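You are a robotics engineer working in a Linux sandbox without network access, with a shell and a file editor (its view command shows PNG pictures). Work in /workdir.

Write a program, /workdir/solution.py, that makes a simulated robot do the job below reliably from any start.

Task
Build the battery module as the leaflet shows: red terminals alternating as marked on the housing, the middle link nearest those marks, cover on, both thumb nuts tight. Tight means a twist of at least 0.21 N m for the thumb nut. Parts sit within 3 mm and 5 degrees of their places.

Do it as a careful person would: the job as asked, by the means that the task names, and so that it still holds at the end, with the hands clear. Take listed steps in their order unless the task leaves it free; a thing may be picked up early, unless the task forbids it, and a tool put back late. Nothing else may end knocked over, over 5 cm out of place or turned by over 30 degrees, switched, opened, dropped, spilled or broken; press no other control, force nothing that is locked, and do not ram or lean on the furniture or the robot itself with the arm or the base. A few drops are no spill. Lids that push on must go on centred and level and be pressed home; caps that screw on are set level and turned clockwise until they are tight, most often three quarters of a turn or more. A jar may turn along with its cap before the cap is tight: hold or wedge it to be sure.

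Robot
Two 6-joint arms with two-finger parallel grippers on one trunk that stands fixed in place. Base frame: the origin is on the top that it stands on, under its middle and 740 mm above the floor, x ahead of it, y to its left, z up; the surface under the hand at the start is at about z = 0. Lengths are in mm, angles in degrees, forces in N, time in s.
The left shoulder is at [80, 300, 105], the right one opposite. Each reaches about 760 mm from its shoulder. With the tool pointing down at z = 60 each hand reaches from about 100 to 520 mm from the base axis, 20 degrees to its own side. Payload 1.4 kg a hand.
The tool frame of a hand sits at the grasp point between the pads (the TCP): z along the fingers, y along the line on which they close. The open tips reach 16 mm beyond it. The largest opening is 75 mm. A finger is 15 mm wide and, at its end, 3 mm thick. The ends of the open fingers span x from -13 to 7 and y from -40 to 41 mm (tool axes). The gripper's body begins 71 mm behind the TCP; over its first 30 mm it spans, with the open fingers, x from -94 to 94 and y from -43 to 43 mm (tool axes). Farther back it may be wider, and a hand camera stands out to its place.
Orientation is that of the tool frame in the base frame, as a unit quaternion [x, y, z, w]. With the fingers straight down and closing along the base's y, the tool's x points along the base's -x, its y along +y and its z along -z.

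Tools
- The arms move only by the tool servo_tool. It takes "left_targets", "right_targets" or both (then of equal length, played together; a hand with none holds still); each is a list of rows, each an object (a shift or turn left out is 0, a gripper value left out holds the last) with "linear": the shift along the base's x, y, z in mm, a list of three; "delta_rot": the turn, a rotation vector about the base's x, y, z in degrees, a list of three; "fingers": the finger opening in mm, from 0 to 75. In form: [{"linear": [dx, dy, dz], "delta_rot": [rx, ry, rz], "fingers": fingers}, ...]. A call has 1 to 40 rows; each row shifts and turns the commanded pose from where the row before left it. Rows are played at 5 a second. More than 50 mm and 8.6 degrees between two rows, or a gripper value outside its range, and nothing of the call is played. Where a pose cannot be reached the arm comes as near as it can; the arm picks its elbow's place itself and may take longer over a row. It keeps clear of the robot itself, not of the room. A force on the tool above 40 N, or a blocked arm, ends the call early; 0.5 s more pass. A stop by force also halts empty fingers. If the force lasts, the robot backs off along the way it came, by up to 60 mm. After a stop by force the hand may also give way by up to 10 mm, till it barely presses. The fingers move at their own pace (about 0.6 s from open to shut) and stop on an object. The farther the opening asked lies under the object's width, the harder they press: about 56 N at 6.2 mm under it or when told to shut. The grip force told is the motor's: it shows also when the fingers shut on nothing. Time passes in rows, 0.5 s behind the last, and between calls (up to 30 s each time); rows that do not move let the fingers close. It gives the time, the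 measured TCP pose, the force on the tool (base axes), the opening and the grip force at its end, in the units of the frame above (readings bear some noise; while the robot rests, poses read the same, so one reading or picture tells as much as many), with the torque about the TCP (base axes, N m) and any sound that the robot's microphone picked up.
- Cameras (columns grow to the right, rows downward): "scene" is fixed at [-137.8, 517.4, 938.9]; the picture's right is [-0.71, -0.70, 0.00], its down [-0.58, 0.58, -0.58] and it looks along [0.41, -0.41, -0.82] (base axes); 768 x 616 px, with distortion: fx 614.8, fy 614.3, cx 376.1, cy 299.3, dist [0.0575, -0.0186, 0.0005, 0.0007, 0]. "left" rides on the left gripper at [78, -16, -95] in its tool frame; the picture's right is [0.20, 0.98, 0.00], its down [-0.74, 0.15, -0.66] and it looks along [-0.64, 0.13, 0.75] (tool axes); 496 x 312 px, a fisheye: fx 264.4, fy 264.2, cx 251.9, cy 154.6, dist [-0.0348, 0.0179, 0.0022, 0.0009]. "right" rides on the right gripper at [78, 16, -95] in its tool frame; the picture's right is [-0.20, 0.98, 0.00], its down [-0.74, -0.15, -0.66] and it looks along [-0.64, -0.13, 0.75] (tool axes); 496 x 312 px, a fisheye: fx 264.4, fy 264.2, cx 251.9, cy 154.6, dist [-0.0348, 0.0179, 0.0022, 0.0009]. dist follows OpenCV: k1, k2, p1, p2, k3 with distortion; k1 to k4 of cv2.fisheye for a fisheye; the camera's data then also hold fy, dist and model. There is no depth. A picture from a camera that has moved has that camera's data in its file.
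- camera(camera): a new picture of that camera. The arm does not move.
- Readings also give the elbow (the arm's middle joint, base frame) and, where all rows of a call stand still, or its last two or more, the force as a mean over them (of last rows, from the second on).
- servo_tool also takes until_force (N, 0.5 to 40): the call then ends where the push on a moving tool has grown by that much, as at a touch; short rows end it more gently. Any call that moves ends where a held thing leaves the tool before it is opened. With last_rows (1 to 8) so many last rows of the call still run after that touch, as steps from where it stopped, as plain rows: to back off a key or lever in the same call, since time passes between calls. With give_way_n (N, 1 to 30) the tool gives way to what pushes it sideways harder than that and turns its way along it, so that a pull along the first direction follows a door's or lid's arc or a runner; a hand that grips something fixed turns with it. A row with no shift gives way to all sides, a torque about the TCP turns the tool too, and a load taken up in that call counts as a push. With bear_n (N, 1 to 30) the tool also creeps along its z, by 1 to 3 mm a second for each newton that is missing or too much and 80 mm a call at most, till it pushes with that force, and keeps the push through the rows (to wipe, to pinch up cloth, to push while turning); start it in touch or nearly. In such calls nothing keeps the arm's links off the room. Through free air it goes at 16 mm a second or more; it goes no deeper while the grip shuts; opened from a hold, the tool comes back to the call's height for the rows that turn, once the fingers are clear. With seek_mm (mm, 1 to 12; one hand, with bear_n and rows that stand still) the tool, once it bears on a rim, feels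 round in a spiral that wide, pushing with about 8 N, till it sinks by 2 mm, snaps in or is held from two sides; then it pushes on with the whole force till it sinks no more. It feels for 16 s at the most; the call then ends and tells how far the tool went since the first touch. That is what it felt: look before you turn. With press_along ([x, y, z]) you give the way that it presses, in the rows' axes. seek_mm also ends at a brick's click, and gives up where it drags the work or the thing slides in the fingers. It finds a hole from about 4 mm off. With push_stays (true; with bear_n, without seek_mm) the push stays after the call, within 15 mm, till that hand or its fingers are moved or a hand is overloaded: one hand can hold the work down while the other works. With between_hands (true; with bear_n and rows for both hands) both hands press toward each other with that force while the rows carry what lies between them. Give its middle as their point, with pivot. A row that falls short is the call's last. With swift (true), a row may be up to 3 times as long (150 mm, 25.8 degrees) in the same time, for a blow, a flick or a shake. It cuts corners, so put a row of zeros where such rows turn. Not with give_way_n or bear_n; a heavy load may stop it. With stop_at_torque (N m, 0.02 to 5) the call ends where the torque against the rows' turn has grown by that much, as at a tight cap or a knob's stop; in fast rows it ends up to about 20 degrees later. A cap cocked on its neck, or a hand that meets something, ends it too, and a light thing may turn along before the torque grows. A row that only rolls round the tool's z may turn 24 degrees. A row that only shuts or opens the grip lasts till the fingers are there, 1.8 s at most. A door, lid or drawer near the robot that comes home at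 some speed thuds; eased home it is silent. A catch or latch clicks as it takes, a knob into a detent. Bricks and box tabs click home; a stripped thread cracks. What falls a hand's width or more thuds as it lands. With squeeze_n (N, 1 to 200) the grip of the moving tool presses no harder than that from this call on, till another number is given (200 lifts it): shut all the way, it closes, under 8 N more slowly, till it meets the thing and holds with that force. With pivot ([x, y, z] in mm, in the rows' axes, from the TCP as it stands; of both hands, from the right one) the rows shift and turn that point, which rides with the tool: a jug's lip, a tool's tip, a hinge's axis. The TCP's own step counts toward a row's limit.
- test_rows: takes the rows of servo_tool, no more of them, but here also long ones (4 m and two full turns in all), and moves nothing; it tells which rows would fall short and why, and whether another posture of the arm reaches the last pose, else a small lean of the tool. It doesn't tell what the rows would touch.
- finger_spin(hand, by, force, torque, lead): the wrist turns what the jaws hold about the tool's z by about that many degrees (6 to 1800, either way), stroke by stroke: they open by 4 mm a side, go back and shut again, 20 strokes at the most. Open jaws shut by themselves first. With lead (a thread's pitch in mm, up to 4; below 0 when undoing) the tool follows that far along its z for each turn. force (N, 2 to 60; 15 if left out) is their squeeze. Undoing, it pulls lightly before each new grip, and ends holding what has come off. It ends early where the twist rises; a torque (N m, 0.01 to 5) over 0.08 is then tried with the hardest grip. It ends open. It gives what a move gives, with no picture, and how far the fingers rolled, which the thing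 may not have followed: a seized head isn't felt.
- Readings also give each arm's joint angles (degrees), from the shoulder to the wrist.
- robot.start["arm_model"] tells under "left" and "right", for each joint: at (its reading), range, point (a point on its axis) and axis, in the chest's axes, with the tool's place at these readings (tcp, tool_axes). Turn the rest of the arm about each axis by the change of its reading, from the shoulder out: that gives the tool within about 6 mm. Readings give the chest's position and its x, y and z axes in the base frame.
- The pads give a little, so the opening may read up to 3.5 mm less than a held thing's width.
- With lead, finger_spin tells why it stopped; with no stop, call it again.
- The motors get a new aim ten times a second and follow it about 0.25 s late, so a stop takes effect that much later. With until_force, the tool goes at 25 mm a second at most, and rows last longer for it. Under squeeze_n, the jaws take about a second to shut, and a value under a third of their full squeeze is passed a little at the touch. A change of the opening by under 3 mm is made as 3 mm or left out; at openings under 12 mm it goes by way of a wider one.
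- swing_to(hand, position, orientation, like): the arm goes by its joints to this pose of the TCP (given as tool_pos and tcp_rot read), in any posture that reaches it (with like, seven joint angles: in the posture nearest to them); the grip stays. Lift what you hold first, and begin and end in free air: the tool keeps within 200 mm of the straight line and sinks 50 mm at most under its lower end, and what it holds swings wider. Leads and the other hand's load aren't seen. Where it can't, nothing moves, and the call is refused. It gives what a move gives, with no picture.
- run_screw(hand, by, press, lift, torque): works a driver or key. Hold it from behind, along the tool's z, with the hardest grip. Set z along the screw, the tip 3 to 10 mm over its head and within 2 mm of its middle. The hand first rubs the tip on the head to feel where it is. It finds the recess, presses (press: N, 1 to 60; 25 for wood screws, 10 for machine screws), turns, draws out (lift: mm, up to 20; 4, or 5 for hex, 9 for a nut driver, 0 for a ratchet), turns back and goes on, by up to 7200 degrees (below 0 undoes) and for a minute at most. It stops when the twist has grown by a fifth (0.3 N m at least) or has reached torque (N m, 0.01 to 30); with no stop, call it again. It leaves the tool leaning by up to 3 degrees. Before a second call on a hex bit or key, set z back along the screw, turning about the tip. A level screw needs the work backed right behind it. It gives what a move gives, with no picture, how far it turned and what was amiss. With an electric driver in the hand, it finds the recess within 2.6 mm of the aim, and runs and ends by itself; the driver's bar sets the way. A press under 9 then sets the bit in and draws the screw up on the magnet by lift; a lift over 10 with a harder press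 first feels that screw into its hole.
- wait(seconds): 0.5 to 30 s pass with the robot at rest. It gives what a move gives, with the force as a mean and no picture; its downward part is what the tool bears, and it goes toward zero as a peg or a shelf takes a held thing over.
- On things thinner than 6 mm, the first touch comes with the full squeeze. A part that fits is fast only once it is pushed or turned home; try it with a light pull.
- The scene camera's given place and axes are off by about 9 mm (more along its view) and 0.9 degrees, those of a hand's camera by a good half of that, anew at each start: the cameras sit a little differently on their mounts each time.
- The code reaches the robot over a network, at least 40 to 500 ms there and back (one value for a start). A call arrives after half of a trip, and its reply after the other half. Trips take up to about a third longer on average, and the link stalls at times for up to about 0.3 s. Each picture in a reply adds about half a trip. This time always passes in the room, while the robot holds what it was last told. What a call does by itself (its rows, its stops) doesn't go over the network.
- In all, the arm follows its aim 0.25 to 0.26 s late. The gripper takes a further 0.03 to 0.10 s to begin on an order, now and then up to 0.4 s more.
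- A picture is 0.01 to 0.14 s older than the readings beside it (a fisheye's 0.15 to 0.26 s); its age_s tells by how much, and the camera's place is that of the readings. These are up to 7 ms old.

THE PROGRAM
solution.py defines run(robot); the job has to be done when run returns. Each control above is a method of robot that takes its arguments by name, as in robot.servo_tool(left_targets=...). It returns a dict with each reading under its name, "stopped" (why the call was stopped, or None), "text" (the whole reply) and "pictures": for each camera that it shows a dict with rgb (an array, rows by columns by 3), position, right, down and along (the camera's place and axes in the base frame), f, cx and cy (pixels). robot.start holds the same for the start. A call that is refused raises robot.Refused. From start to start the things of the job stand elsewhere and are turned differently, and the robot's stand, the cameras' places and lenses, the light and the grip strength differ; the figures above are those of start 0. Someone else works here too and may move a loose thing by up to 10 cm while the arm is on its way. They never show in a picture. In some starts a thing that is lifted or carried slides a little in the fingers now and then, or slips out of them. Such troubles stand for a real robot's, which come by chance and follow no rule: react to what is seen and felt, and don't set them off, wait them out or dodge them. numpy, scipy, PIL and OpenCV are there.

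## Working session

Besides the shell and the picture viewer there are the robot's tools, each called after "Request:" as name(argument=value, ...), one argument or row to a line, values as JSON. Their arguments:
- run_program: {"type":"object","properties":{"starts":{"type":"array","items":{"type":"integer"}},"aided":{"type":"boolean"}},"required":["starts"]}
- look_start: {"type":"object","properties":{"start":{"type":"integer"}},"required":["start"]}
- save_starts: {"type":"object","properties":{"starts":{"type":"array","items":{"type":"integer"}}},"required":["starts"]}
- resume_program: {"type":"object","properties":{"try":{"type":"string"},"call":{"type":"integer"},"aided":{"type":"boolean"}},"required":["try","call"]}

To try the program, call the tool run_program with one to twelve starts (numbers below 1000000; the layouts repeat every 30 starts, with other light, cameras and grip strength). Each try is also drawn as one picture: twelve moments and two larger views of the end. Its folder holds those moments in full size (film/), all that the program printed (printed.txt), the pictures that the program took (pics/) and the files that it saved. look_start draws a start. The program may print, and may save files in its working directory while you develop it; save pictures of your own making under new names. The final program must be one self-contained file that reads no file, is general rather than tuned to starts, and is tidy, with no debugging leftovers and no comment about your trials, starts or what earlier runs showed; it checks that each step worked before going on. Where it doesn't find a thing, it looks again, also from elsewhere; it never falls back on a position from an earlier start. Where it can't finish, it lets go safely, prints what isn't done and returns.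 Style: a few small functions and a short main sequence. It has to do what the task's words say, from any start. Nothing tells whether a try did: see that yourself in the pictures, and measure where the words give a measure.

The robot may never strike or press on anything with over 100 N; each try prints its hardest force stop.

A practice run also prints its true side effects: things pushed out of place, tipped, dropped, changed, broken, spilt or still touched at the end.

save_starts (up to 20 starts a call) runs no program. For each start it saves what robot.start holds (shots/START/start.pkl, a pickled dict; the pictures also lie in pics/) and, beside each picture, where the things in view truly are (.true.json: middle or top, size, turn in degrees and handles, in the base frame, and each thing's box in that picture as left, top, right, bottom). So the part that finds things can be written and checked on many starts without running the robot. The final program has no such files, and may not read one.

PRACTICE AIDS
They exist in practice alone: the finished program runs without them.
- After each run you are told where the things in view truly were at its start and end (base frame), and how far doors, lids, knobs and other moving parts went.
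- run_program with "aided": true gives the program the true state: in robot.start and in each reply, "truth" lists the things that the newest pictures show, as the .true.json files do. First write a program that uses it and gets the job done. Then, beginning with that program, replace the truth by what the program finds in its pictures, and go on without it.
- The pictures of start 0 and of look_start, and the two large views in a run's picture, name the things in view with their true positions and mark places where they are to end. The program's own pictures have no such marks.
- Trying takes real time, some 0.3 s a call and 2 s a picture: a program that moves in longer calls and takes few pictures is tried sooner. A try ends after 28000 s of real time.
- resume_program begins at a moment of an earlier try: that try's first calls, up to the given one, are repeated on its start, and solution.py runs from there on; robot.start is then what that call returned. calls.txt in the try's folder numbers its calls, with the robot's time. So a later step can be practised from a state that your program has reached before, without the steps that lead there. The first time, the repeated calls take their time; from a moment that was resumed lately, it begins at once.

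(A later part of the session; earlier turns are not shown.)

Request:
run_program(
  starts=[92,144,141,128,142,137,126,140,122,148,149,131],
  aided=true,
)

```text
start 92: the program ran to its end; ended at 1969 s after 699 calls; force stops 0; side effects: none; picture: runs/041_start92/film.png
truly, at the start (base frame, mm): small cell middle [364.0, 250.0, 54.0], turned -27.0 degrees; small cell middle [154.0, 180.0, 54.0], turned -57.0 degrees; small cell middle [272.0, 76.0, 54.0], turned 123.0 degrees; small cell middle [468.0, -17.0, 54.0], turned 83.0 degrees; cell separator middle [444.0, -316.0, 55.0], turned -75.0 degrees; cell link middle [155.0, -299.0, 9.0], turned -75.0 degrees; cell separator middle [455.0, -357.0, 55.0], turned -75.0 degrees; cell link middle [358.0, -339.0, 9.0], turned -44.0 degrees; cell separator middle [466.0, -397.0, 55.0], turned -75.0 degrees; cell link middle [345.0, -411.0, 9.0], turned 33.0 degrees; module cover middle [156.0, -77.0, 13.0], turned 127.0 degrees; thumb nut middle [436.0, 169.0, 8.0], turned 150.0 degrees; thumb nut middle [265.0, -260.0, 8.0], turned 177.0 degrees; slotted holder middle [455.0, -357.0, 17.0], turned -75.0 degrees; module housing middle [373.0, -100.0, 77.0], turned -90.0 degrees; leaflet middle [638.0, -73.0, 133.0], turned -90.0 degrees
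truly, at the end (base frame, mm): small cell middle [373.0, -43.0, 70.0], turned -91.0 degrees; small cell middle [373.0, -119.0, 70.0], turned -90.0 degrees; small cell middle [373.0, -157.0, 70.0], turned 90.0 degrees; small cell middle [372.0, -81.0, 70.0], turned 90.0 degrees; cell separator middle [373.0, -137.0, 63.0], turned -90.0 degrees; cell link middle [390.0, -61.0, 123.0], turned -91.0 degrees; cell separator middle [373.0, -99.0, 63.0], turned -90.0 degrees; cell link middle [357.0, -100.0, 123.0], turned 91.0 degrees; cell separator middle [372.0, -62.0, 63.0], turned -90.0 degrees; cell link middle [389.0, -138.0, 123.0], turned 90.0 degrees; module cover middle [373.0, -101.0, 145.0], turned 90.0 degrees; thumb nut middle [373.0, 3.0, 145.0], turned 130.0 degrees; thumb nut middle [373.0, -203.0, 145.0], turned -125.0 degrees; slotted holder middle [455.0, -357.0, 17.0], turned -75.0 degrees; module housing middle [373.0, -100.0, 77.0], turned -90.0 degrees
Mishap: a move fell short
Nut tightened with 0.44 N m
Nut tightened with 0.46 N m
The module is built.
real 2315.713748693466

start 144: the program ran to its end; ended at 2044 s after 809 calls; force stops 0; side effects: none; picture: runs/041_start144/film.png
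truly, at the start (base frame, mm): small cell middle [518.0, 109.0, 54.0], turned -121.0 degrees; small cell middle [175.0, 196.0, 54.0], turned 130.0 degrees; small cell middle [295.0, 188.0, 54.0], turned 16.0 degrees; small cell middle [484.0, 40.0, 54.0], turned -64.0 degrees; cell separator middle [490.0, -347.0, 55.0], turned -92.0 degrees; cell link middle [185.0, -402.0, 9.0], turned 179.0 degrees; cell separator middle [489.0, -389.0, 55.0], turned -92.0 degrees; cell link middle [252.0, -493.0, 9.0], turned 145.0 degrees; cell separator middle [487.0, -431.0, 55.0], turned -92.0 degrees; cell link middle [69.0, -531.0, 9.0], turned 141.0 degrees; module cover middle [248.0, -257.0, 13.0], turned -94.0 degrees; thumb nut middle [129.0, -237.0, 8.0], turned 20.0 degrees; thumb nut middle [295.0, 62.0, 8.0], turned 147.0 degrees; slotted holder middle [489.0, -389.0, 17.0], turned -92.0 degrees; module housing middle [373.0, -200.0, 77.0], turned -90.0 degrees
truly, at the end (base frame, mm): small cell middle [372.0, -181.0, 70.0], turned 90.0 degrees; small cell middle [372.0, -257.0, 70.0], turned 90.0 degrees; small cell middle [373.0, -143.0, 70.0], turned -90.0 degrees; small cell middle [373.0, -218.0, 70.0], turned -90.0 degrees; cell separator middle [373.0, -199.0, 63.0], turned -90.0 degrees; cell link middle [388.0, -162.0, 123.0], turned -91.0 degrees; cell separator middle [373.0, -162.0, 63.0], turned -90.0 degrees; cell link middle [389.0, -238.0, 123.0], turned -90.0 degrees; cell separator middle [373.0, -237.0, 63.0], turned -90.0 degrees; cell link middle [357.0, -199.0, 123.0], turned -89.0 degrees; module cover middle [373.0, -200.0, 145.0], turned 90.0 degrees; thumb nut middle [373.0, -97.0, 145.0], turned 114.0 degrees; thumb nut middle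 [373.0, -303.0, 145.0], turned 103.0 degrees; module housing middle [373.0, -200.0, 77.0], turned -90.0 degrees; slotted holder middle [489.0, -389.0, 17.0], turned -92.0 degrees; leaflet middle [642.0, -200.0, 133.0], turned -90.0 degrees
Nut tightened with 0.43 N m
Mishap: a move fell short
Nut tightened with 0.46 N m
The module is built.
real 2415.0948808193207

start 141: the program ran to its end; ended at 2060 s after 719 calls; force stops 0; side effects: none; picture: runs/041_start141/film.png
truly, at the start (base frame, mm): small cell middle [209.0, 454.0, 54.0], turned 28.0 degrees; small cell middle [371.0, 349.0, 54.0], turned -97.0 degrees; small cell middle [463.0, 270.0, 54.0], turned 151.0 degrees; small cell middle [283.0, 480.0, 54.0], turned 105.0 degrees; cell separator middle [407.0, -53.0, 55.0], turned -70.0 degrees; cell link middle [259.0, -78.0, 9.0], turned 82.0 degrees; cell separator middle [422.0, -93.0, 55.0], turned -70.0 degrees; cell link middle [232.0, -152.0, 9.0], turned -120.0 degrees; cell separator middle [436.0, -132.0, 55.0], turned -70.0 degrees; cell link middle [63.0, -163.0, 9.0], turned -150.0 degrees; module cover middle [205.0, 229.0, 13.0], turned 104.0 degrees; thumb nut middle [192.0, 26.0, 8.0], turned 4.0 degrees; thumb nut middle [261.0, 57.0, 8.0], turned 22.0 degrees; module housing middle [373.0, 150.0, 77.0], turned -90.0 degrees; slotted holder middle [422.0, -93.0, 17.0], turned -70.0 degrees; leaflet middle [635.0, 143.0, 133.0], turned -89.0 degrees
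truly, at the end (base frame, mm): small cell middle [373.0, 207.0, 70.0], turned -90.0 degrees; small cell middle [373.0, 131.0, 70.0], turned -90.0 degrees; small cell middle [373.0, 170.0, 70.0], turned 90.0 degrees; small cell middle [372.0, 94.0, 70.0], turned 90.0 degrees; cell separator middle [373.0, 189.0, 63.0], turned -90.0 degrees; cell link middle [388.0, 188.0, 123.0], turned 90.0 degrees; cell separator middle [372.0, 150.0, 63.0], turned -90.0 degrees; cell link middle [356.0, 151.0, 123.0], turned -90.0 degrees; cell separator middle [373.0, 113.0, 63.0], turned -90.0 degrees; cell link middle [388.0, 112.0, 123.0], turned -91.0 degrees; module cover middle [373.0, 151.0, 145.0], turned 90.0 degrees; thumb nut middle [373.0, 253.0, 145.0], turned 69.0 degrees; thumb nut middle [373.0, 47.0, 145.0], turned 53.0 degrees; module housing middle [373.0, 150.0, 77.0], turned -90.0 degrees; slotted holder middle [422.0, -93.0, 17.0], turned -70.0 degrees
Nut tightened with 0.45 N m
Nut tightened with 0.44 N m
The module is built.
real 2384.160873413086

start 128: the program ran to its end; ended at 2932 s after 1152 calls; force stops 0; side effects: none; picture: runs/041_start128/film.png
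truly, at the start (base frame, mm): small cell middle [14.0, 133.0, 54.0], turned -18.0 degrees; small cell middle [518.0, 453.0, 54.0], turned -77.0 degrees; small cell middle [167.0, 313.0, 54.0], turned -33.0 degrees; small cell middle [334.0, 437.0, 54.0], turned 29.0 degrees; cell separator middle [466.0, -74.0, 55.0], turned -122.0 degrees; cell link middle [270.0, -99.0, 9.0], turned -46.0 degrees; cell separator middle [444.0, -109.0, 55.0], turned -122.0 degrees; cell link middle [339.0, -90.0, 9.0], turned 78.0 degrees; cell separator middle [422.0, -145.0, 55.0], turned -122.0 degrees; cell link middle [176.0, -161.0, 9.0], turned 14.0 degrees; module cover middle [251.0, 158.0, 13.0], turned -89.0 degrees; thumb nut middle [491.0, 373.0, 8.0], turned 3.0 degrees; thumb nut middle [244.0, -21.0, 8.0], turned -97.0 degrees; module housing middle [373.0, 150.0, 77.0], turned -90.0 degrees; slotted holder middle [444.0, -109.0, 17.0], turned -122.0 degrees; leaflet middle [634.0, 122.0, 133.0], turned -89.0 degrees
truly, at the end (base frame, mm): small cell middle [373.0, 132.0, 70.0], turned -90.0 degrees; small cell middle [373.0, 207.0, 70.0], turned -90.0 degrees; small cell middle [373.0, 94.0, 70.0], turned 89.0 degrees; small cell middle [373.0, 169.0, 70.0], turned 90.0 degrees; cell separator middle [373.0, 189.0, 63.0], turned -90.0 degrees; cell link middle [390.0, 188.0, 123.0], turned 90.0 degrees; cell separator middle [373.0, 150.0, 63.0], turned -90.0 degrees; cell link middle [389.0, 112.0, 123.0], turned 90.0 degrees; cell separator middle [373.0, 113.0, 63.0], turned -90.0 degrees; cell link middle [357.0, 150.0, 123.0], turned 89.0 degrees; module cover middle [373.0, 151.0, 145.0], turned -90.0 degrees; thumb nut middle [373.0, 47.0, 145.0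], turned -27.0 degrees; thumb nut middle [373.0, 253.0, 145.0], turned -35.0 degrees; module housing middle [373.0, 150.0, 77.0], turned -90.0 degrees; slotted holder middle [444.0, -110.0, 17.0], turned -122.0 degrees
Mishap: stopped in row 40 (left hand): the held thing left the tool; the commanded pose is now the measured one
Mishap: the cell stands otherwise than it seemed
Mishap: the cell stands otherwise than it seemed
Mishap: the cell stands otherwise than it seemed
Mishap: the cell stands otherwise than it seemed
Mishap: the right arm would be halted
Mishap: a move fell short
Mishap: stopped in row 11 (right hand): the held thing left the tool; the commanded pose is now the measured one
Mishap: the link is no longer where it was
Mishap: the link is not square between the fingers
Mishap: stopped in row 6 (left hand): the held thing left the tool; the commanded pose is now the measured one
Nut tightened with 0.45 N m
Nut tightened with 0.46 N m
The module is built.
real 3079.0665199756622

start 142: the program ran to its end; ended at 2033 s after 790 calls; force stops 0; side effects: none; picture: runs/041_start142/film.png
truly, at the start (base frame, mm): small cell middle [597.0, 337.0, 54.0], turned -147.0 degrees; small cell middle [165.0, 362.0, 54.0], turned -90.0 degrees; small cell middle [168.0, 38.0, 54.0], turned 159.0 degrees; small cell middle [274.0, 237.0, 54.0], turned -4.0 degrees; cell separator middle [452.0, -256.0, 55.0], turned -92.0 degrees; cell link middle [71.0, -77.0, 9.0], turned 112.0 degrees; cell separator middle [450.0, -298.0, 55.0], turned -92.0 degrees; cell link middle [282.0, -225.0, 9.0], turned 34.0 degrees; cell separator middle [449.0, -340.0, 55.0], turned -92.0 degrees; cell link middle [197.0, -411.0, 9.0], turned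 40.0 degrees; module cover middle [256.0, -29.0, 13.0], turned -86.0 degrees; thumb nut middle [338.0, 280.0, 8.0], turned 171.0 degrees; thumb nut middle [161.0, -96.0, 8.0], turned 154.0 degrees; slotted holder middle [450.0, -298.0, 17.0], turned -92.0 degrees; leaflet middle [577.0, 45.0, 133.0], turned -86.0 degrees; module housing middle [373.0, 0.0, 77.0], turned -90.0 degrees
truly, at the end (base frame, mm): small cell middle [373.0, -19.0, 70.0], turned -90.0 degrees; small cell middle [372.0, 19.0, 70.0], turned 90.0 degrees; small cell middle [372.0, -57.0, 70.0], turned 90.0 degrees; small cell middle [373.0, 57.0, 70.0], turned -90.0 degrees; cell separator middle [373.0, 38.0, 63.0], turned -90.0 degrees; cell link middle [389.0, 38.0, 123.0], turned -91.0 degrees; cell separator middle [373.0, -37.0, 63.0], turned -90.0 degrees; cell link middle [388.0, -37.0, 123.0], turned 89.0 degrees; cell separator middle [372.0, 1.0, 63.0], turned -90.0 degrees; cell link middle [356.0, 0.0, 123.0], turned 90.0 degrees; module cover middle [372.0, 1.0, 145.0], turned -91.0 degrees; thumb nut middle [373.0, 103.0, 145.0], turned 157.0 degrees; thumb nut middle [373.0, -103.0, 145.0], turned 113.0 degrees; slotted holder middle [450.0, -298.0, 17.0], turned -92.0 degrees; module housing middle [373.0, 0.0, 77.0], turned -90.0 degrees
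Mishap: the cell is no longer where it was
Mishap: the link stands otherwise than it seemed
Nut tightened with 0.43 N m
Nut tightened with 0.43 N m
The module is built.
real 2418.667917728424

start 137: the program ran to its end; ended at 2098 s after 775 calls; force stops 0; side effects: none; picture: runs/041_start137/film.png
truly, at the start (base frame, mm): small cell middle [547.0, 397.0, 54.0], turned -47.0 degrees; small cell middle [150.0, 446.0, 54.0], turned 128.0 degrees; small cell middle [417.0, 358.0, 54.0], turned -130.0 degrees; small cell middle [475.0, 226.0, 54.0], turned -172.0 degrees; cell separator middle [446.0, -120.0, 55.0], turned -99.0 degrees; cell link middle [175.0, -128.0, 9.0], turned 153.0 degrees; cell separator middle [439.0, -161.0, 55.0], turned -99.0 degrees; cell link middle [292.0, -202.0, 9.0], turned -4.0 degrees; cell separator middle [432.0, -203.0, 55.0], turned -99.0 degrees; cell link middle [145.0, -199.0, 9.0], turned -14.0 degrees; module cover middle [233.0, 119.0, 13.0], turned 84.0 degrees; thumb nut middle [300.0, -116.0, 8.0], turned 128.0 degrees; slotted holder middle [439.0, -161.0, 17.0], turned -99.0 degrees; module housing middle [373.0, 100.0, 77.0], turned -90.0 degrees; leaflet middle [623.0, 129.0, 133.0], turned -89.0 degrees
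truly, at the end (base frame, mm): small cell middle [373.0, 81.0, 70.0], turned -90.0 degrees; small cell middle [372.0, 43.0, 70.0], turned 90.0 degrees; small cell middle [372.0, 157.0, 70.0], turned -90.0 degrees; small cell middle [373.0, 120.0, 70.0], turned 90.0 degrees; cell separator middle [372.0, 138.0, 63.0], turned -90.0 degrees; cell link middle [356.0, 101.0, 123.0], turned 90.0 degrees; cell separator middle [373.0, 100.0, 63.0], turned -90.0 degrees; cell link middle [388.0, 138.0, 123.0], turned 91.0 degrees; cell separator middle [372.0, 62.0, 63.0], turned -90.0 degrees; cell link middle [388.0, 62.0, 123.0], turned 89.0 degrees; module cover middle [372.0, 100.0, 145.0], turned 90.0 degrees; thumb nut middle [373.0, -3.0, 145.0], turned 27.0 degrees; thumb nut middle [373.0, 203.0, 145.0], turned -171.0 degrees; slotted holder middle [439.0, -161.0, 17.0], turned -99.0 degrees; module housing middle [373.0, 100.0, 77.0], turned -90.0 degrees
Mishap: the link is no longer where it was
Mishap: stopped in row 6 (left hand): the held thing left the tool; the commanded pose is now the measured one
Nut tightened with 0.43 N m
Nut tightened with 0.49 N m
The module is built.
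real 2385.413941383362

start 126: the program ran to its end; ended at 3102 s after 1125 calls; force stops 0; side effects: none; picture: runs/041_start126/film.png
truly, at the start (base frame, mm): small cell middle [447.0, 463.0, 54.0], turned 179.0 degrees; small cell middle [562.0, 387.0, 54.0], turned -17.0 degrees; small cell middle [651.0, 383.0, 54.0], turned -17.0 degrees; small cell middle [538.0, 546.0, 54.0], turned 10.0 degrees; cell separator middle [323.0, -51.0, 55.0], turned -154.0 degrees; cell link middle [125.0, 65.0, 9.0], turned -23.0 degrees; cell separator middle [285.0, -69.0, 55.0], turned -154.0 degrees; cell link middle [194.0, 88.0, 9.0], turned -61.0 degrees; cell separator middle [247.0, -88.0, 55.0], turned -154.0 degrees; cell link middle [64.0, 128.0, 9.0], turned -171.0 degrees; module cover middle [299.0, 348.0, 13.0], turned -114.0 degrees; thumb nut middle [701.0, 447.0, 8.0], turned 2.0 degrees; thumb nut middle [206.0, 193.0, 8.0], turned 169.0 degrees; slotted holder middle [285.0, -69.0, 17.0], turned -154.0 degrees; leaflet middle [589.0, -12.0, 133.0], turned -135.0 degrees; module housing middle [405.0, 161.0, 77.0], turned -135.0 degrees
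truly, at the end (base frame, mm): small cell middle [365.0, 121.0, 70.0], turned 45.0 degrees; small cell middle [391.0, 147.0, 70.0], turned -135.0 degrees; small cell middle [446.0, 201.0, 70.0], turned -135.0 degrees; small cell middle [419.0, 174.0, 70.0], turned 44.0 degrees; cell separator middle [433.0, 188.0, 63.0], turned -135.0 degrees; cell link middle [444.0, 176.0, 123.0], turned 44.0 degrees; cell separator middle [379.0, 134.0, 63.0], turned -135.0 degrees; cell link middle [390.0, 123.0, 123.0], turned -134.0 degrees; cell separator middle [406.0, 161.0, 63.0], turned -135.0 degrees; cell link middle [393.0, 173.0, 123.0], turned 44.0 degrees; module cover middle [405.0, 161.0, 145.0], turned -135.0 degrees; thumb nut middle [332.0, 88.0, 145.0], turned -172.0 degrees; thumb nut middle [479.0, 233.0, 145.0], turned 155.0 degrees; module housing middle [405.0, 161.0, 77.0], turned -135.0 degrees; slotted holder middle [285.0, -69.0, 17.0], turned -154.0 degrees
Mishap: the cell is not square between the fingers
Mishap: the cell stands otherwise than it seemed
Mishap: the cell stands otherwise than it seemed
Mishap: the cell stands otherwise than it seemed
Nut tightened with 0.48 N m
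Nut tightened with 0.45 N m
The module is built.
real 3804.2808480262756

start 140: the program ran to its end; ended at 1792 s after 714 calls; force stops 0; side effects: none; picture: runs/041_start140/film.png
truly, at the start (base frame, mm): small cell middle [302.0, 73.0, 54.0], turned -164.0 degrees; small cell middle [150.0, -10.0, 54.0], turned 100.0 degrees; small cell middle [105.0, -81.0, 54.0], turned 82.0 degrees; cell separator middle [534.0, -170.0, 55.0], turned -56.0 degrees; cell link middle [358.0, -363.0, 9.0], turned -30.0 degrees; cell separator middle [557.0, -205.0, 55.0], turned -56.0 degrees; cell link middle [455.0, -340.0, 9.0], turned -15.0 degrees; cell separator middle [581.0, -240.0, 55.0], turned -56.0 degrees; cell link middle [333.0, -512.0, 9.0], turned 47.0 degrees; module cover middle [228.0, -192.0, 13.0], turned -57.0 degrees; thumb nut middle [218.0, 123.0, 8.0], turned 145.0 degrees; thumb nut middle [382.0, -304.0, 8.0], turned 135.0 degrees; slotted holder middle [557.0, -205.0, 17.0], turned -56.0 degrees; module housing middle [334.0, -90.0, 77.0], turned -45.0 degrees; leaflet middle [556.0, 67.0, 133.0], turned -44.0 degrees
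truly, at the end (base frame, mm): small cell middle [347.0, -103.0, 70.0], turned -45.0 degrees; small cell middle [374.0, -130.0, 70.0], turned 135.0 degrees; small cell middle [321.0, -76.0, 70.0], turned 135.0 degrees; small cell middle [294.0, -49.0, 70.0], turned -45.0 degrees; cell separator middle [307.0, -63.0, 63.0], turned -45.0 degrees; cell link middle [319.0, -52.0, 123.0], turned -46.0 degrees; cell separator middle [334.0, -89.0, 63.0], turned -45.0 degrees; cell link middle [323.0, -100.0, 123.0], turned -46.0 degrees; cell separator middle [361.0, -116.0, 63.0], turned -45.0 degrees; cell link middle [372.0, -105.0, 123.0], turned 135.0 degrees; module cover middle [334.0, -89.0, 145.0], turned -45.0 degrees; thumb nut middle [262.0, -16.0, 145.0], turned 134.0 degrees; thumb nut middle [407.0, -163.0, 145.0], turned 168.0 degrees; module housing middle [334.0, -90.0, 77.0], turned -45.0 degrees; slotted holder middle [557.0, -205.0, 17.0], turned -56.0 degrees
Nut tightened with 0.42 N m
Nut tightened with 0.44 N m
The module is built.
real 2168.8126108646393

start 122: the program ran to its end; ended at 1964 s after 654 calls; force stops 0; side effects: none; picture: runs/041_start122/film.png
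truly, at the start (base frame, mm): small cell middle [364.0, 250.0, 54.0], turned -27.0 degrees; small cell middle [154.0, 180.0, 54.0], turned -57.0 degrees; small cell middle [272.0, 76.0, 54.0], turned 123.0 degrees; small cell middle [468.0, -17.0, 54.0], turned 83.0 degrees; cell separator middle [444.0, -316.0, 55.0], turned -75.0 degrees; cell link middle [155.0, -299.0, 9.0], turned -75.0 degrees; cell separator middle [455.0, -357.0, 55.0], turned -75.0 degrees; cell link middle [358.0, -339.0, 9.0], turned -44.0 degrees; cell separator middle [466.0, -397.0, 55.0], turned -75.0 degrees; cell link middle [345.0, -411.0, 9.0], turned 33.0 degrees; module cover middle [156.0, -77.0, 13.0], turned 127.0 degrees; thumb nut middle [436.0, 169.0, 8.0], turned 150.0 degrees; thumb nut middle [265.0, -260.0, 8.0], turned 177.0 degrees; slotted holder middle [455.0, -357.0, 17.0], turned -75.0 degrees; module housing middle [373.0, -100.0, 77.0], turned -90.0 degrees; leaflet middle [638.0, -73.0, 133.0], turned -90.0 degrees
truly, at the end (base frame, mm): small cell middle [373.0, -43.0, 70.0], turned -90.0 degrees; small cell middle [372.0, -119.0, 70.0], turned -90.0 degrees; small cell middle [372.0, -157.0, 70.0], turned 90.0 degrees; small cell middle [373.0, -81.0, 70.0], turned 90.0 degrees; cell separator middle [373.0, -137.0, 63.0], turned -90.0 degrees; cell link middle [388.0, -63.0, 123.0], turned -91.0 degrees; cell separator middle [372.0, -100.0, 63.0], turned -90.0 degrees; cell link middle [356.0, -100.0, 123.0], turned 89.0 degrees; cell separator middle [372.0, -62.0, 63.0], turned -90.0 degrees; cell link middle [388.0, -137.0, 123.0], turned 90.0 degrees; module cover middle [372.0, -100.0, 145.0], turned 90.0 degrees; thumb nut middle [373.0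, 3.0, 145.0], turned 127.0 degrees; thumb nut middle [373.0, -203.0, 145.0], turned -122.0 degrees; slotted holder middle [455.0, -357.0, 17.0], turned -75.0 degrees; module housing middle [373.0, -100.0, 77.0], turned -90.0 degrees
Nut tightened with 0.41 N m
Nut tightened with 0.44 N m
The module is built.
real 2272.1788017749786

start 148: the program ran to its end; ended at 1824 s after 710 calls; force stops 0; side effects: none; picture: runs/041_start148/film.png
truly, at the start (base frame, mm): small cell middle [279.0, 343.0, 54.0], turned -64.0 degrees; small cell middle [388.0, 312.0, 54.0], turned 62.0 degrees; small cell middle [478.0, 95.0, 54.0], turned -163.0 degrees; small cell middle [295.0, 435.0, 54.0], turned 104.0 degrees; cell separator middle [420.0, -143.0, 55.0], turned -71.0 degrees; cell link middle [169.0, -90.0, 9.0], turned 34.0 degrees; cell separator middle [434.0, -183.0, 55.0], turned -71.0 degrees; cell link middle [284.0, -140.0, 9.0], turned -53.0 degrees; cell separator middle [448.0, -223.0, 55.0], turned -71.0 degrees; cell link middle [324.0, -254.0, 9.0], turned -10.0 degrees; module cover middle [257.0, 87.0, 13.0], turned -89.0 degrees; thumb nut middle [167.0, 268.0, 8.0], turned 11.0 degrees; thumb nut middle [175.0, 66.0, 8.0], turned 153.0 degrees; slotted holder middle [434.0, -183.0, 17.0], turned -71.0 degrees; module housing middle [373.0, 100.0, 77.0], turned -90.0 degrees; leaflet middle [619.0, 67.0, 133.0], turned -91.0 degrees
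truly, at the end (base frame, mm): small cell middle [373.0, 156.0, 70.0], turned -90.0 degrees; small cell middle [373.0, 43.0, 70.0], turned 90.0 degrees; small cell middle [373.0, 81.0, 70.0], turned -90.0 degrees; small cell middle [373.0, 119.0, 70.0], turned 90.0 degrees; cell separator middle [373.0, 99.0, 63.0], turned -90.0 degrees; cell link middle [389.0, 138.0, 123.0], turned 91.0 degrees; cell separator middle [373.0, 62.0, 63.0], turned -90.0 degrees; cell link middle [357.0, 101.0, 123.0], turned -90.0 degrees; cell separator middle [373.0, 138.0, 63.0], turned -90.0 degrees; cell link middle [388.0, 61.0, 123.0], turned 90.0 degrees; module cover middle [374.0, 101.0, 145.0], turned -90.0 degrees; thumb nut middle [373.0, 203.0, 145.0], turned -67.0 degrees; thumb nut middle [373.0, -3.0, 145.0], turned 132.0 degrees; slotted holder middle [434.0, -183.0, 17.0], turned -71.0 degrees; module housing middle [373.0, 100.0, 77.0], turned -90.0 degrees
Mishap: the cell is no longer where it was
Nut tightened with 0.46 N m
Nut tightened with 0.45 N m
The module is built.
real 2249.0499074459076

start 149: the program ran to its end; ended at 2211 s after 824 calls; force stops 0; side effects: none; picture: runs/041_start149/film.png
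truly, at the start (base frame, mm): small cell middle [488.0, 350.0, 54.0], turned 97.0 degrees; small cell middle [602.0, 304.0, 54.0], turned 102.0 degrees; small cell middle [337.0, 507.0, 54.0], turned 126.0 degrees; small cell middle [521.0, 426.0, 54.0], turned 148.0 degrees; cell separator middle [318.0, -80.0, 55.0], turned -154.0 degrees; cell link middle [141.0, 235.0, 9.0], turned 25.0 degrees; cell separator middle [280.0, -98.0, 55.0], turned -154.0 degrees; cell link middle [207.0, -20.0, 9.0], turned -93.0 degrees; cell separator middle [242.0, -117.0, 55.0], turned -154.0 degrees; cell link middle [16.0, -94.0, 9.0], turned -66.0 degrees; module cover middle [313.0, 255.0, 13.0], turned -137.0 degrees; thumb nut middle [342.0, 393.0, 8.0], turned -69.0 degrees; thumb nut middle [170.0, 149.0, 8.0], turned 35.0 degrees; module housing middle [405.0, 161.0, 77.0], turned -135.0 degrees; slotted holder middle [280.0, -98.0, 17.0], turned -154.0 degrees; leaflet middle [579.0, 66.0, 133.0], turned -134.0 degrees
truly, at the end (base frame, mm): small cell middle [418.0, 174.0, 70.0], turned 45.0 degrees; small cell middle [391.0, 148.0, 70.0], turned -135.0 degrees; small cell middle [365.0, 120.0, 70.0], turned 45.0 degrees; small cell middle [444.0, 201.0, 70.0], turned -135.0 degrees; cell separator middle [378.0, 134.0, 63.0], turned -135.0 degrees; cell link middle [442.0, 177.0, 123.0], turned -135.0 degrees; cell separator middle [405.0, 160.0, 63.0], turned -135.0 degrees; cell link middle [388.0, 123.0, 123.0], turned -134.0 degrees; cell separator middle [431.0, 188.0, 63.0], turned -135.0 degrees; cell link middle [392.0, 172.0, 123.0], turned -135.0 degrees; module cover middle [403.0, 160.0, 145.0], turned -135.0 degrees; thumb nut middle [477.0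, 233.0, 145.0], turned -79.0 degrees; thumb nut middle [332.0, 88.0, 145.0], turned 5.0 degrees; module housing middle [405.0, 161.0, 77.0], turned -135.0 degrees; slotted holder middle [280.0, -98.0, 17.0], turned -154.0 degrees
Nut tightened with 0.42 N m
Nut tightened with 0.42 N m
The module is built.
real 2508.484434366226

start 131: the program ran to its end; ended at 1835 s after 714 calls; force stops 0; side effects: none; picture: runs/041_start131/film.png
truly, at the start (base frame, mm): small cell middle [253.0, 32.0, 54.0], turned 148.0 degrees; small cell middle [534.0, 371.0, 54.0], turned -88.0 degrees; small cell middle [170.0, 40.0, 54.0], turned 82.0 degrees; small cell middle [468.0, 257.0, 54.0], turned 77.0 degrees; cell separator middle [490.0, -242.0, 55.0], turned -89.0 degrees; cell link middle [156.0, -139.0, 9.0], turned -150.0 degrees; cell separator middle [491.0, -284.0, 55.0], turned -89.0 degrees; cell link middle [366.0, -212.0, 9.0], turned -144.0 degrees; cell separator middle [492.0, -326.0, 55.0], turned -89.0 degrees; cell link middle [167.0, -254.0, 9.0], turned 125.0 degrees; module cover middle [209.0, 213.0, 13.0], turned 77.0 degrees; thumb nut middle [480.0, 5.0, 8.0], turned -100.0 degrees; thumb nut middle [222.0, -69.0, 8.0], turned 77.0 degrees; slotted holder middle [491.0, -284.0, 17.0], turned -89.0 degrees; module housing middle [373.0, 0.0, 77.0], turned -90.0 degrees; leaflet middle [646.0, -78.0, 133.0], turned -89.0 degrees
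truly, at the end (base frame, mm): small cell middle [373.0, 57.0, 70.0], turned -90.0 degrees; small cell middle [373.0, -20.0, 70.0], turned -90.0 degrees; small cell middle [373.0, -57.0, 70.0], turned 90.0 degrees; small cell middle [372.0, 19.0, 70.0], turned 90.0 degrees; cell separator middle [373.0, 38.0, 63.0], turned -90.0 degrees; cell link middle [388.0, 38.0, 123.0], turned -90.0 degrees; cell separator middle [373.0, -1.0, 63.0], turned -90.0 degrees; cell link middle [356.0, -1.0, 123.0], turned -90.0 degrees; cell separator middle [372.0, -38.0, 63.0], turned -90.0 degrees; cell link middle [389.0, -39.0, 123.0], turned 90.0 degrees; module cover middle [373.0, 0.0, 145.0], turned 90.0 degrees; thumb nut middle [373.0, 103.0, 145.0], turned -36.0 degrees; thumb nut middle [373.0, -103.0, 145.0], turned 66.0 degrees; slotted holder middle [491.0, -284.0, 17.0], turned -89.0 degrees; module housing middle [373.0, 0.0, 77.0], turned -90.0 degrees
Nut tightened with 0.46 N m
Nut tightened with 0.42 N m
The module is built.
real 2126.1279575824738
```

```bash
cd /workdir/dev; python3 t53.py 041 2>&1 | cut -c1-260; cat t53.py | head -30; cd ../runs/041_start126; grep -n -E "MOVE|MISHAP|gripped|locate" notes.txt | sed -n 13,60p | cut -c1-190
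```

```text
041_start122 seR, seR, seR, ceR, ceR, ceR, ceL, liR, liR, liL, coR, nuR r1, nuL
041_start126 seL, seL:8/2, seL, ceL, ceL!, ceL, ceL, ceL, ceL, ceL!, ceL, ceL!, ceR!, ceR, ceL, ceL, liL, liL, liL, coL, nuL, nuL:11/1
041_start128 seL, seL:5/1, seL, ceL, ceL!, ceR, ceL, ceL:5/4, ceR, ceR!, ceL!, ceR!, ceR!, ceR!, ceR!, ceR!, ceR, ceL, ceL, liL!, liL, liL, liL!, liL, coL!, coL, nuL, nuL t3 r9
041_start131 seR, seR:7/1, seR, ceL, ceR, ceL, ceL:10/2, liR, liL, liR, coL r4, nuR, nuL
041_start137 seR:6/0 r1, seR:7/1, seL:6/1, ceL, ceL, ceL, ceL, ceL, liL, liR!, liL, liL, coL!, coL r2, nuL t3 r9, nuR r1
041_start140 seR, seR, seR, ceL r1, ceR, ceL, ceL, ceR, ceR, liR, liR, liR, coL, nuL r1, nuR r1
041_start141 seR, seL, seR:9/0, ceL, ceL, ceL, ceL, liL, liL, liL, coL, nuL r1, nuL r1
041_start142 seR, seR, seR, ceL, ceR, ceL, ceR, ceL!, ceL, ceL, liR!, liR, liR, liL, coR r1, nuR r3, nuL
041_start144 seR, seR, seR, ceR, ceR, ceR, ceL, ceR, liR, liR, liR, coR, coR, nuR, nuR!, nuL, nuR
041_start148 seR, seR, seR r1, ceL!, ceL, ceL, ceL, ceL, liL, liL, liR, coL r3, nuR, nuL, nuL
041_start149 seL, seL:7/0, seL:5/1 r1, ceL, ceL, ceL:11/0, ceR, ceL, ceL, ceL r1, liL, liR, liL, liL, liL, coL, nuL, nuL r1
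/041_start92 seR, seR, seR, ceR, ceR, ceR, ceL, liR, liR, liL!, liR, coR, nuR, nuL
# in-hand slides, taps and rubs per move
import glob,re,sys,numpy as np
for pat in sys.argv[1:]:
  for d in sorted(glob.glob('/workdir/runs/%s*'%pat)):
    out=[];cur=None
    for l in open(d+'/notes.txt'):
        m=re.search(r'MOVE (\w+) (\w+)',l)
        if m: cur=dict(k=m[1][:2]+m[2][0].upper(),s=[],t=0,r=0,p='');out.append(cur)
        if cur is None: continue
        if ' miss ' in l:
            v=np.array(re.findall(r'\[([^\[\]]*)\]',l)[-1].split(),float);cur['s'].append(v)
        cur['t']+=' tap ' in l;cur['r']+=' rubbed ' in l
        if 'MISHAP' in l: cur['p']+='!'
        if 'placed False' in l: cur['p']+='?'
    def f(c):
        s=np.array(c['s']) if c['s'] else np.zeros((1,6))
        a,b=np.linalg.norm(s[:,:3],axis=1).max(),np.linalg.norm(s[:,3:],axis=1).max()
        return c['k']+(':%.0f/%.0f'%(a,b) if a>5 or b>3 else '')+(' t%d'%c['t'] if c['t']>1 else '')+(' r%d'%c['r'] if c['r'] else '')+c['p']
    print(d[-12:],', '.join(map(f,out)))
168:[116 c317 r465] MOVE cell left (89,270,26) 60 0 0 17 -7.87 [443 469.4 0 0 0 179.4] [364.5 123.8 16 0 0 45.9]
178:[120 c336 r481] locate cell 0.72 [2.5 0.3 0 0 0 0.4] [0 -0.6 0.3 0.3 0 0.1] 0.72
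180:[122 c341 r485] locate cell 0.69 [-1.5 2.3 0 0 0 -0.4] [0 0 0 0.3 0.1 0 ] 0.69
181:[125 c351 r492] gripped 25.50 51.10 [-1 -1.1 -1 0.2 -0.1 0 ]
198:[148 c414 r568] MOVE cell left (89,270,38) 60 0 0 17 -10.63 [545.4 574.1 0 0 0 103.6] [417.8 178.8 16 0 0 45.9]
208:[151 c424 r576] locate cell 0.38 [-0.2 -1.3 0 0 0 -0.3] [0.1 -0.6 0.1 0.2 0.1 0.2] 0.38
210:[154 c433 r583] locate cell 0.31 [-1.6 -0.7 0 0 0 -0.5] [0.1 -0.7 0.3 0.1 0 -0.1] 0.31
211:[163 c466 r607] gripped 0.00 25.10 [-0.2 0.6 -4.1 -0.1 0.3 -0.1]
212:[163 c466 r607] MISHAP the cell is not square between the fingers
290:[171 c489 r636] MOVE cell left (85,0,30) 60 0 0 0 -10.92 [559 396.3 0 0 0 -16.4] [448.9 404.5 0 0 0 -53.7]
300:[175 c513 r653] locate cell 0.81 [1 -3.7 0 0 0 -0.4] [0 -0.3 0.1 0.3 0.1 -0.1] 0.81
302:[177 c519 r657] locate cell 0.82 [-0.8 0.2 0 0 0 0.3] [0 -0.1 0.1 0.3 0 0.1] 0.82
303:[183 c541 r671] gripped 55.60 50.80 [-1 0.2 0.6 -0.1 -0.2 -0.1]
312:[196 c578 r719] MOVE cell left (89,90,26) 60 0 0 17 -6.95 [448.9 404.5 0 0 0 -53.7] [391.1 151.3 16 0 0 -134.1]
322:[200 c590 r727] locate cell 0.69 [3.8 1 0 0 0 -0.2] [0.1 -0.2 0.1 0.4 -0.2 -0.6] 0.69
324:[202 c595 r731] locate cell 0.67 [-2.1 -0.3 0 0 0 -0.1] [0 -0.3 0.2 0.1 0.2 0.5] 0.67
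325:[206 c609 r739] gripped 25.90 51.30 [0.7 0.6 0.3 0 0 0 ]
339:[222 c651 r794] MOVE cell left (85,0,46) 60 0 0 0 -14.37 [648.6 393.2 0 0 0 -16.4] [147.1 -87.4 0 0 0 -145.7]
349:[228 c674 r809] locate cell 0.61 [-0.1 -3.8 0 0 0 -0.5] [0.2 -1.4 0.1 0.3 0.1 0 ] 0.61
351:[232 c688 r818] locate cell 0.50 [-0.3 1.3 0 0 0 -0.1] [-0.4 3.1 -0.3 -0.3 0 -0.1] 0.50
352:[241 c725 r836] gripped 55.60 51.00 [-1 0.9 -2.2 -0.2 -0.3 0 ]
361:[262 c779 r909] MOVE cell left (89,90,30) 60 0 0 17 -7.81 [147.1 -87.4 0 0 0 -145.7] [444.4 206.3 16 0 0 -134.1]
371:[268 c797 r925] locate cell 0.67 [-4.5 0.6 0 0 0 -1.9] [0.2 -1.2 0.5 0.1 0.3 0.2] 0.67
373:[273 c807 r932] locate cell 0.70 [1.4 -0.9 0 0 0 -0.2] [0.1 -1 0.5 0 0.1 0.2] 0.70
374:[280 c822 r940] gripped 25.50 51.50 [0.6 -0.3 0.3 0 0.2 0.2]
391:[307 c894 r1022] MOVE cell left (66,0,-45) 60 0 0 0 -6.26 [527.4 550.4 12.8 9.8 -89.6 9.8] [321.7 -226.6 0 0 0 174.3]
405:[313 c919 r1047] locate cell 0.67 [0 1.3 97.8 179.9 0 0 ] [0.3 -2.2 0.2 0 0 0 ] 0.67 0.14 0.01 0.06 0.17
406:[313 c919 r1047] MISHAP the cell stands otherwise than it seemed
408:[317 c932 r1057] MOVE cell left (66,180,138) 60 0 0 0 -17.83 [431.6 530.6 12.8 -120.8 -13 -120.8] [154.3 -83.4 12.8 49.6 -79.7 49.6]
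422:[322 c944 r1068] locate cell 0.51 [0 0.3 0.4 -0.1 0 0 ] [0.3 -2.3 0.1 0 0 -0.1] 0.51 0.09 0.14 0.01 0.16
424:[324 c950 r1073] locate cell 0.22 [0 -0.5 2.8 0 0 0 ] [-0.1 0.2 0.2 0.2 0 0.1] 0.22
425:[327 c960 r1078] gripped 55.60 50.50 [0.6 0.8 0.7 0 0 -0.2]
480:[348 c1010 r1153] MOVE cell left (66,0,-42) 60 0 0 0 -3.99 [113.1 -172.2 12.8 -88.5 -54.4 -88.5] [148.2 -100.8 0 0 0 41.3]
503:[354 c1030 r1177] locate cell 0.70 [0 1.4 97.5 -179.9 0 0 ] [0.2 -1.5 0.2 0.3 0 0 ] 0.70 0.08 0.18 0.02 0.38
504:[354 c1030 r1177] MISHAP the cell stands otherwise than it seemed
506:[358 c1042 r1195] MOVE cell right (66,0,-96) 60 0 0 0 -16.94 [158.4 -85.9 12.8 49.2 -79.9 49.2] [280.9 -190.4 12.8 87.4 -55.5 87.4]
538:[363 c1060 r1212] locate cell 0.57 [0 0.2 95.7 0 -180 -1.3] [0 -1.4 2.1 0.1 0 0 ] 0.54 -0.01 0.28 0.28 0.57
539:[363 c1060 r1213] MISHAP the cell stands otherwise than it seemed
541:[367 c1074 r1221] MOVE cell right (66,0,69) 60 0 0 0 -7.89 [115.1 -171.2 12.8 -49.8 79.6 49.8] [324.7 -245.5 0 0 0 -26.8]
582:[372 c1089 r1241] locate cell 0.81 [0 -1.2 -1.9 0.5 0 0 ] [0.2 -1.1 2.9 0 0.1 0 ] 0.81 0.40 0.43 0.07 0.75
584:[375 c1097 r1246] locate cell 0.68 [0 0.2 1.8 0.1 0 0 ] [0.1 -0.5 1.4 0.1 0.1 0 ] 0.68
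585:[380 c1108 r1252] gripped 55.60 51.10 [-0.5 -0.3 -0.4 0 0 0 ]
683:[397 c1155 r1310] MOVE cell left (85,180,46) 60 0 0 0 -15.36 [319.9 -238 0 0 0 136.5] [439.9 483.3 0 0 0 -176.4]
733:[401 c1189 r1334] locate cell 0.66 [-1.1 0 0 0 0 0 ] [0.3 -1.9 0.2 0.4 0.1 0.3] 0.66 0.26 0.40 0.40 0.30
735:[403 c1196 r1339] locate cell 0.57 [0.1 0.8 0 0 0 0.1] [0 -0.1 -0.1 0 0 0.2] 0.57
736:[411 c1230 r1358] gripped 55.60 50.60 [-0.3 1.1 0.7 -0.1 -0.1 0 ]
829:[434 c1318 r1458] MOVE cell left (89,270,30) 60 0 0 17 -11.56 [443.1 484.9 0 0 0 -176.4] [417.8 178.8 16 0 0 45.9]
879:[438 c1337 r1472] locate cell 0.67 [2.7 0.8 0 0 0 0 ] [0.1 -0.8 0.3 0.3 0 0.1] 0.67 0.38 0.44 0.44 0.38
```

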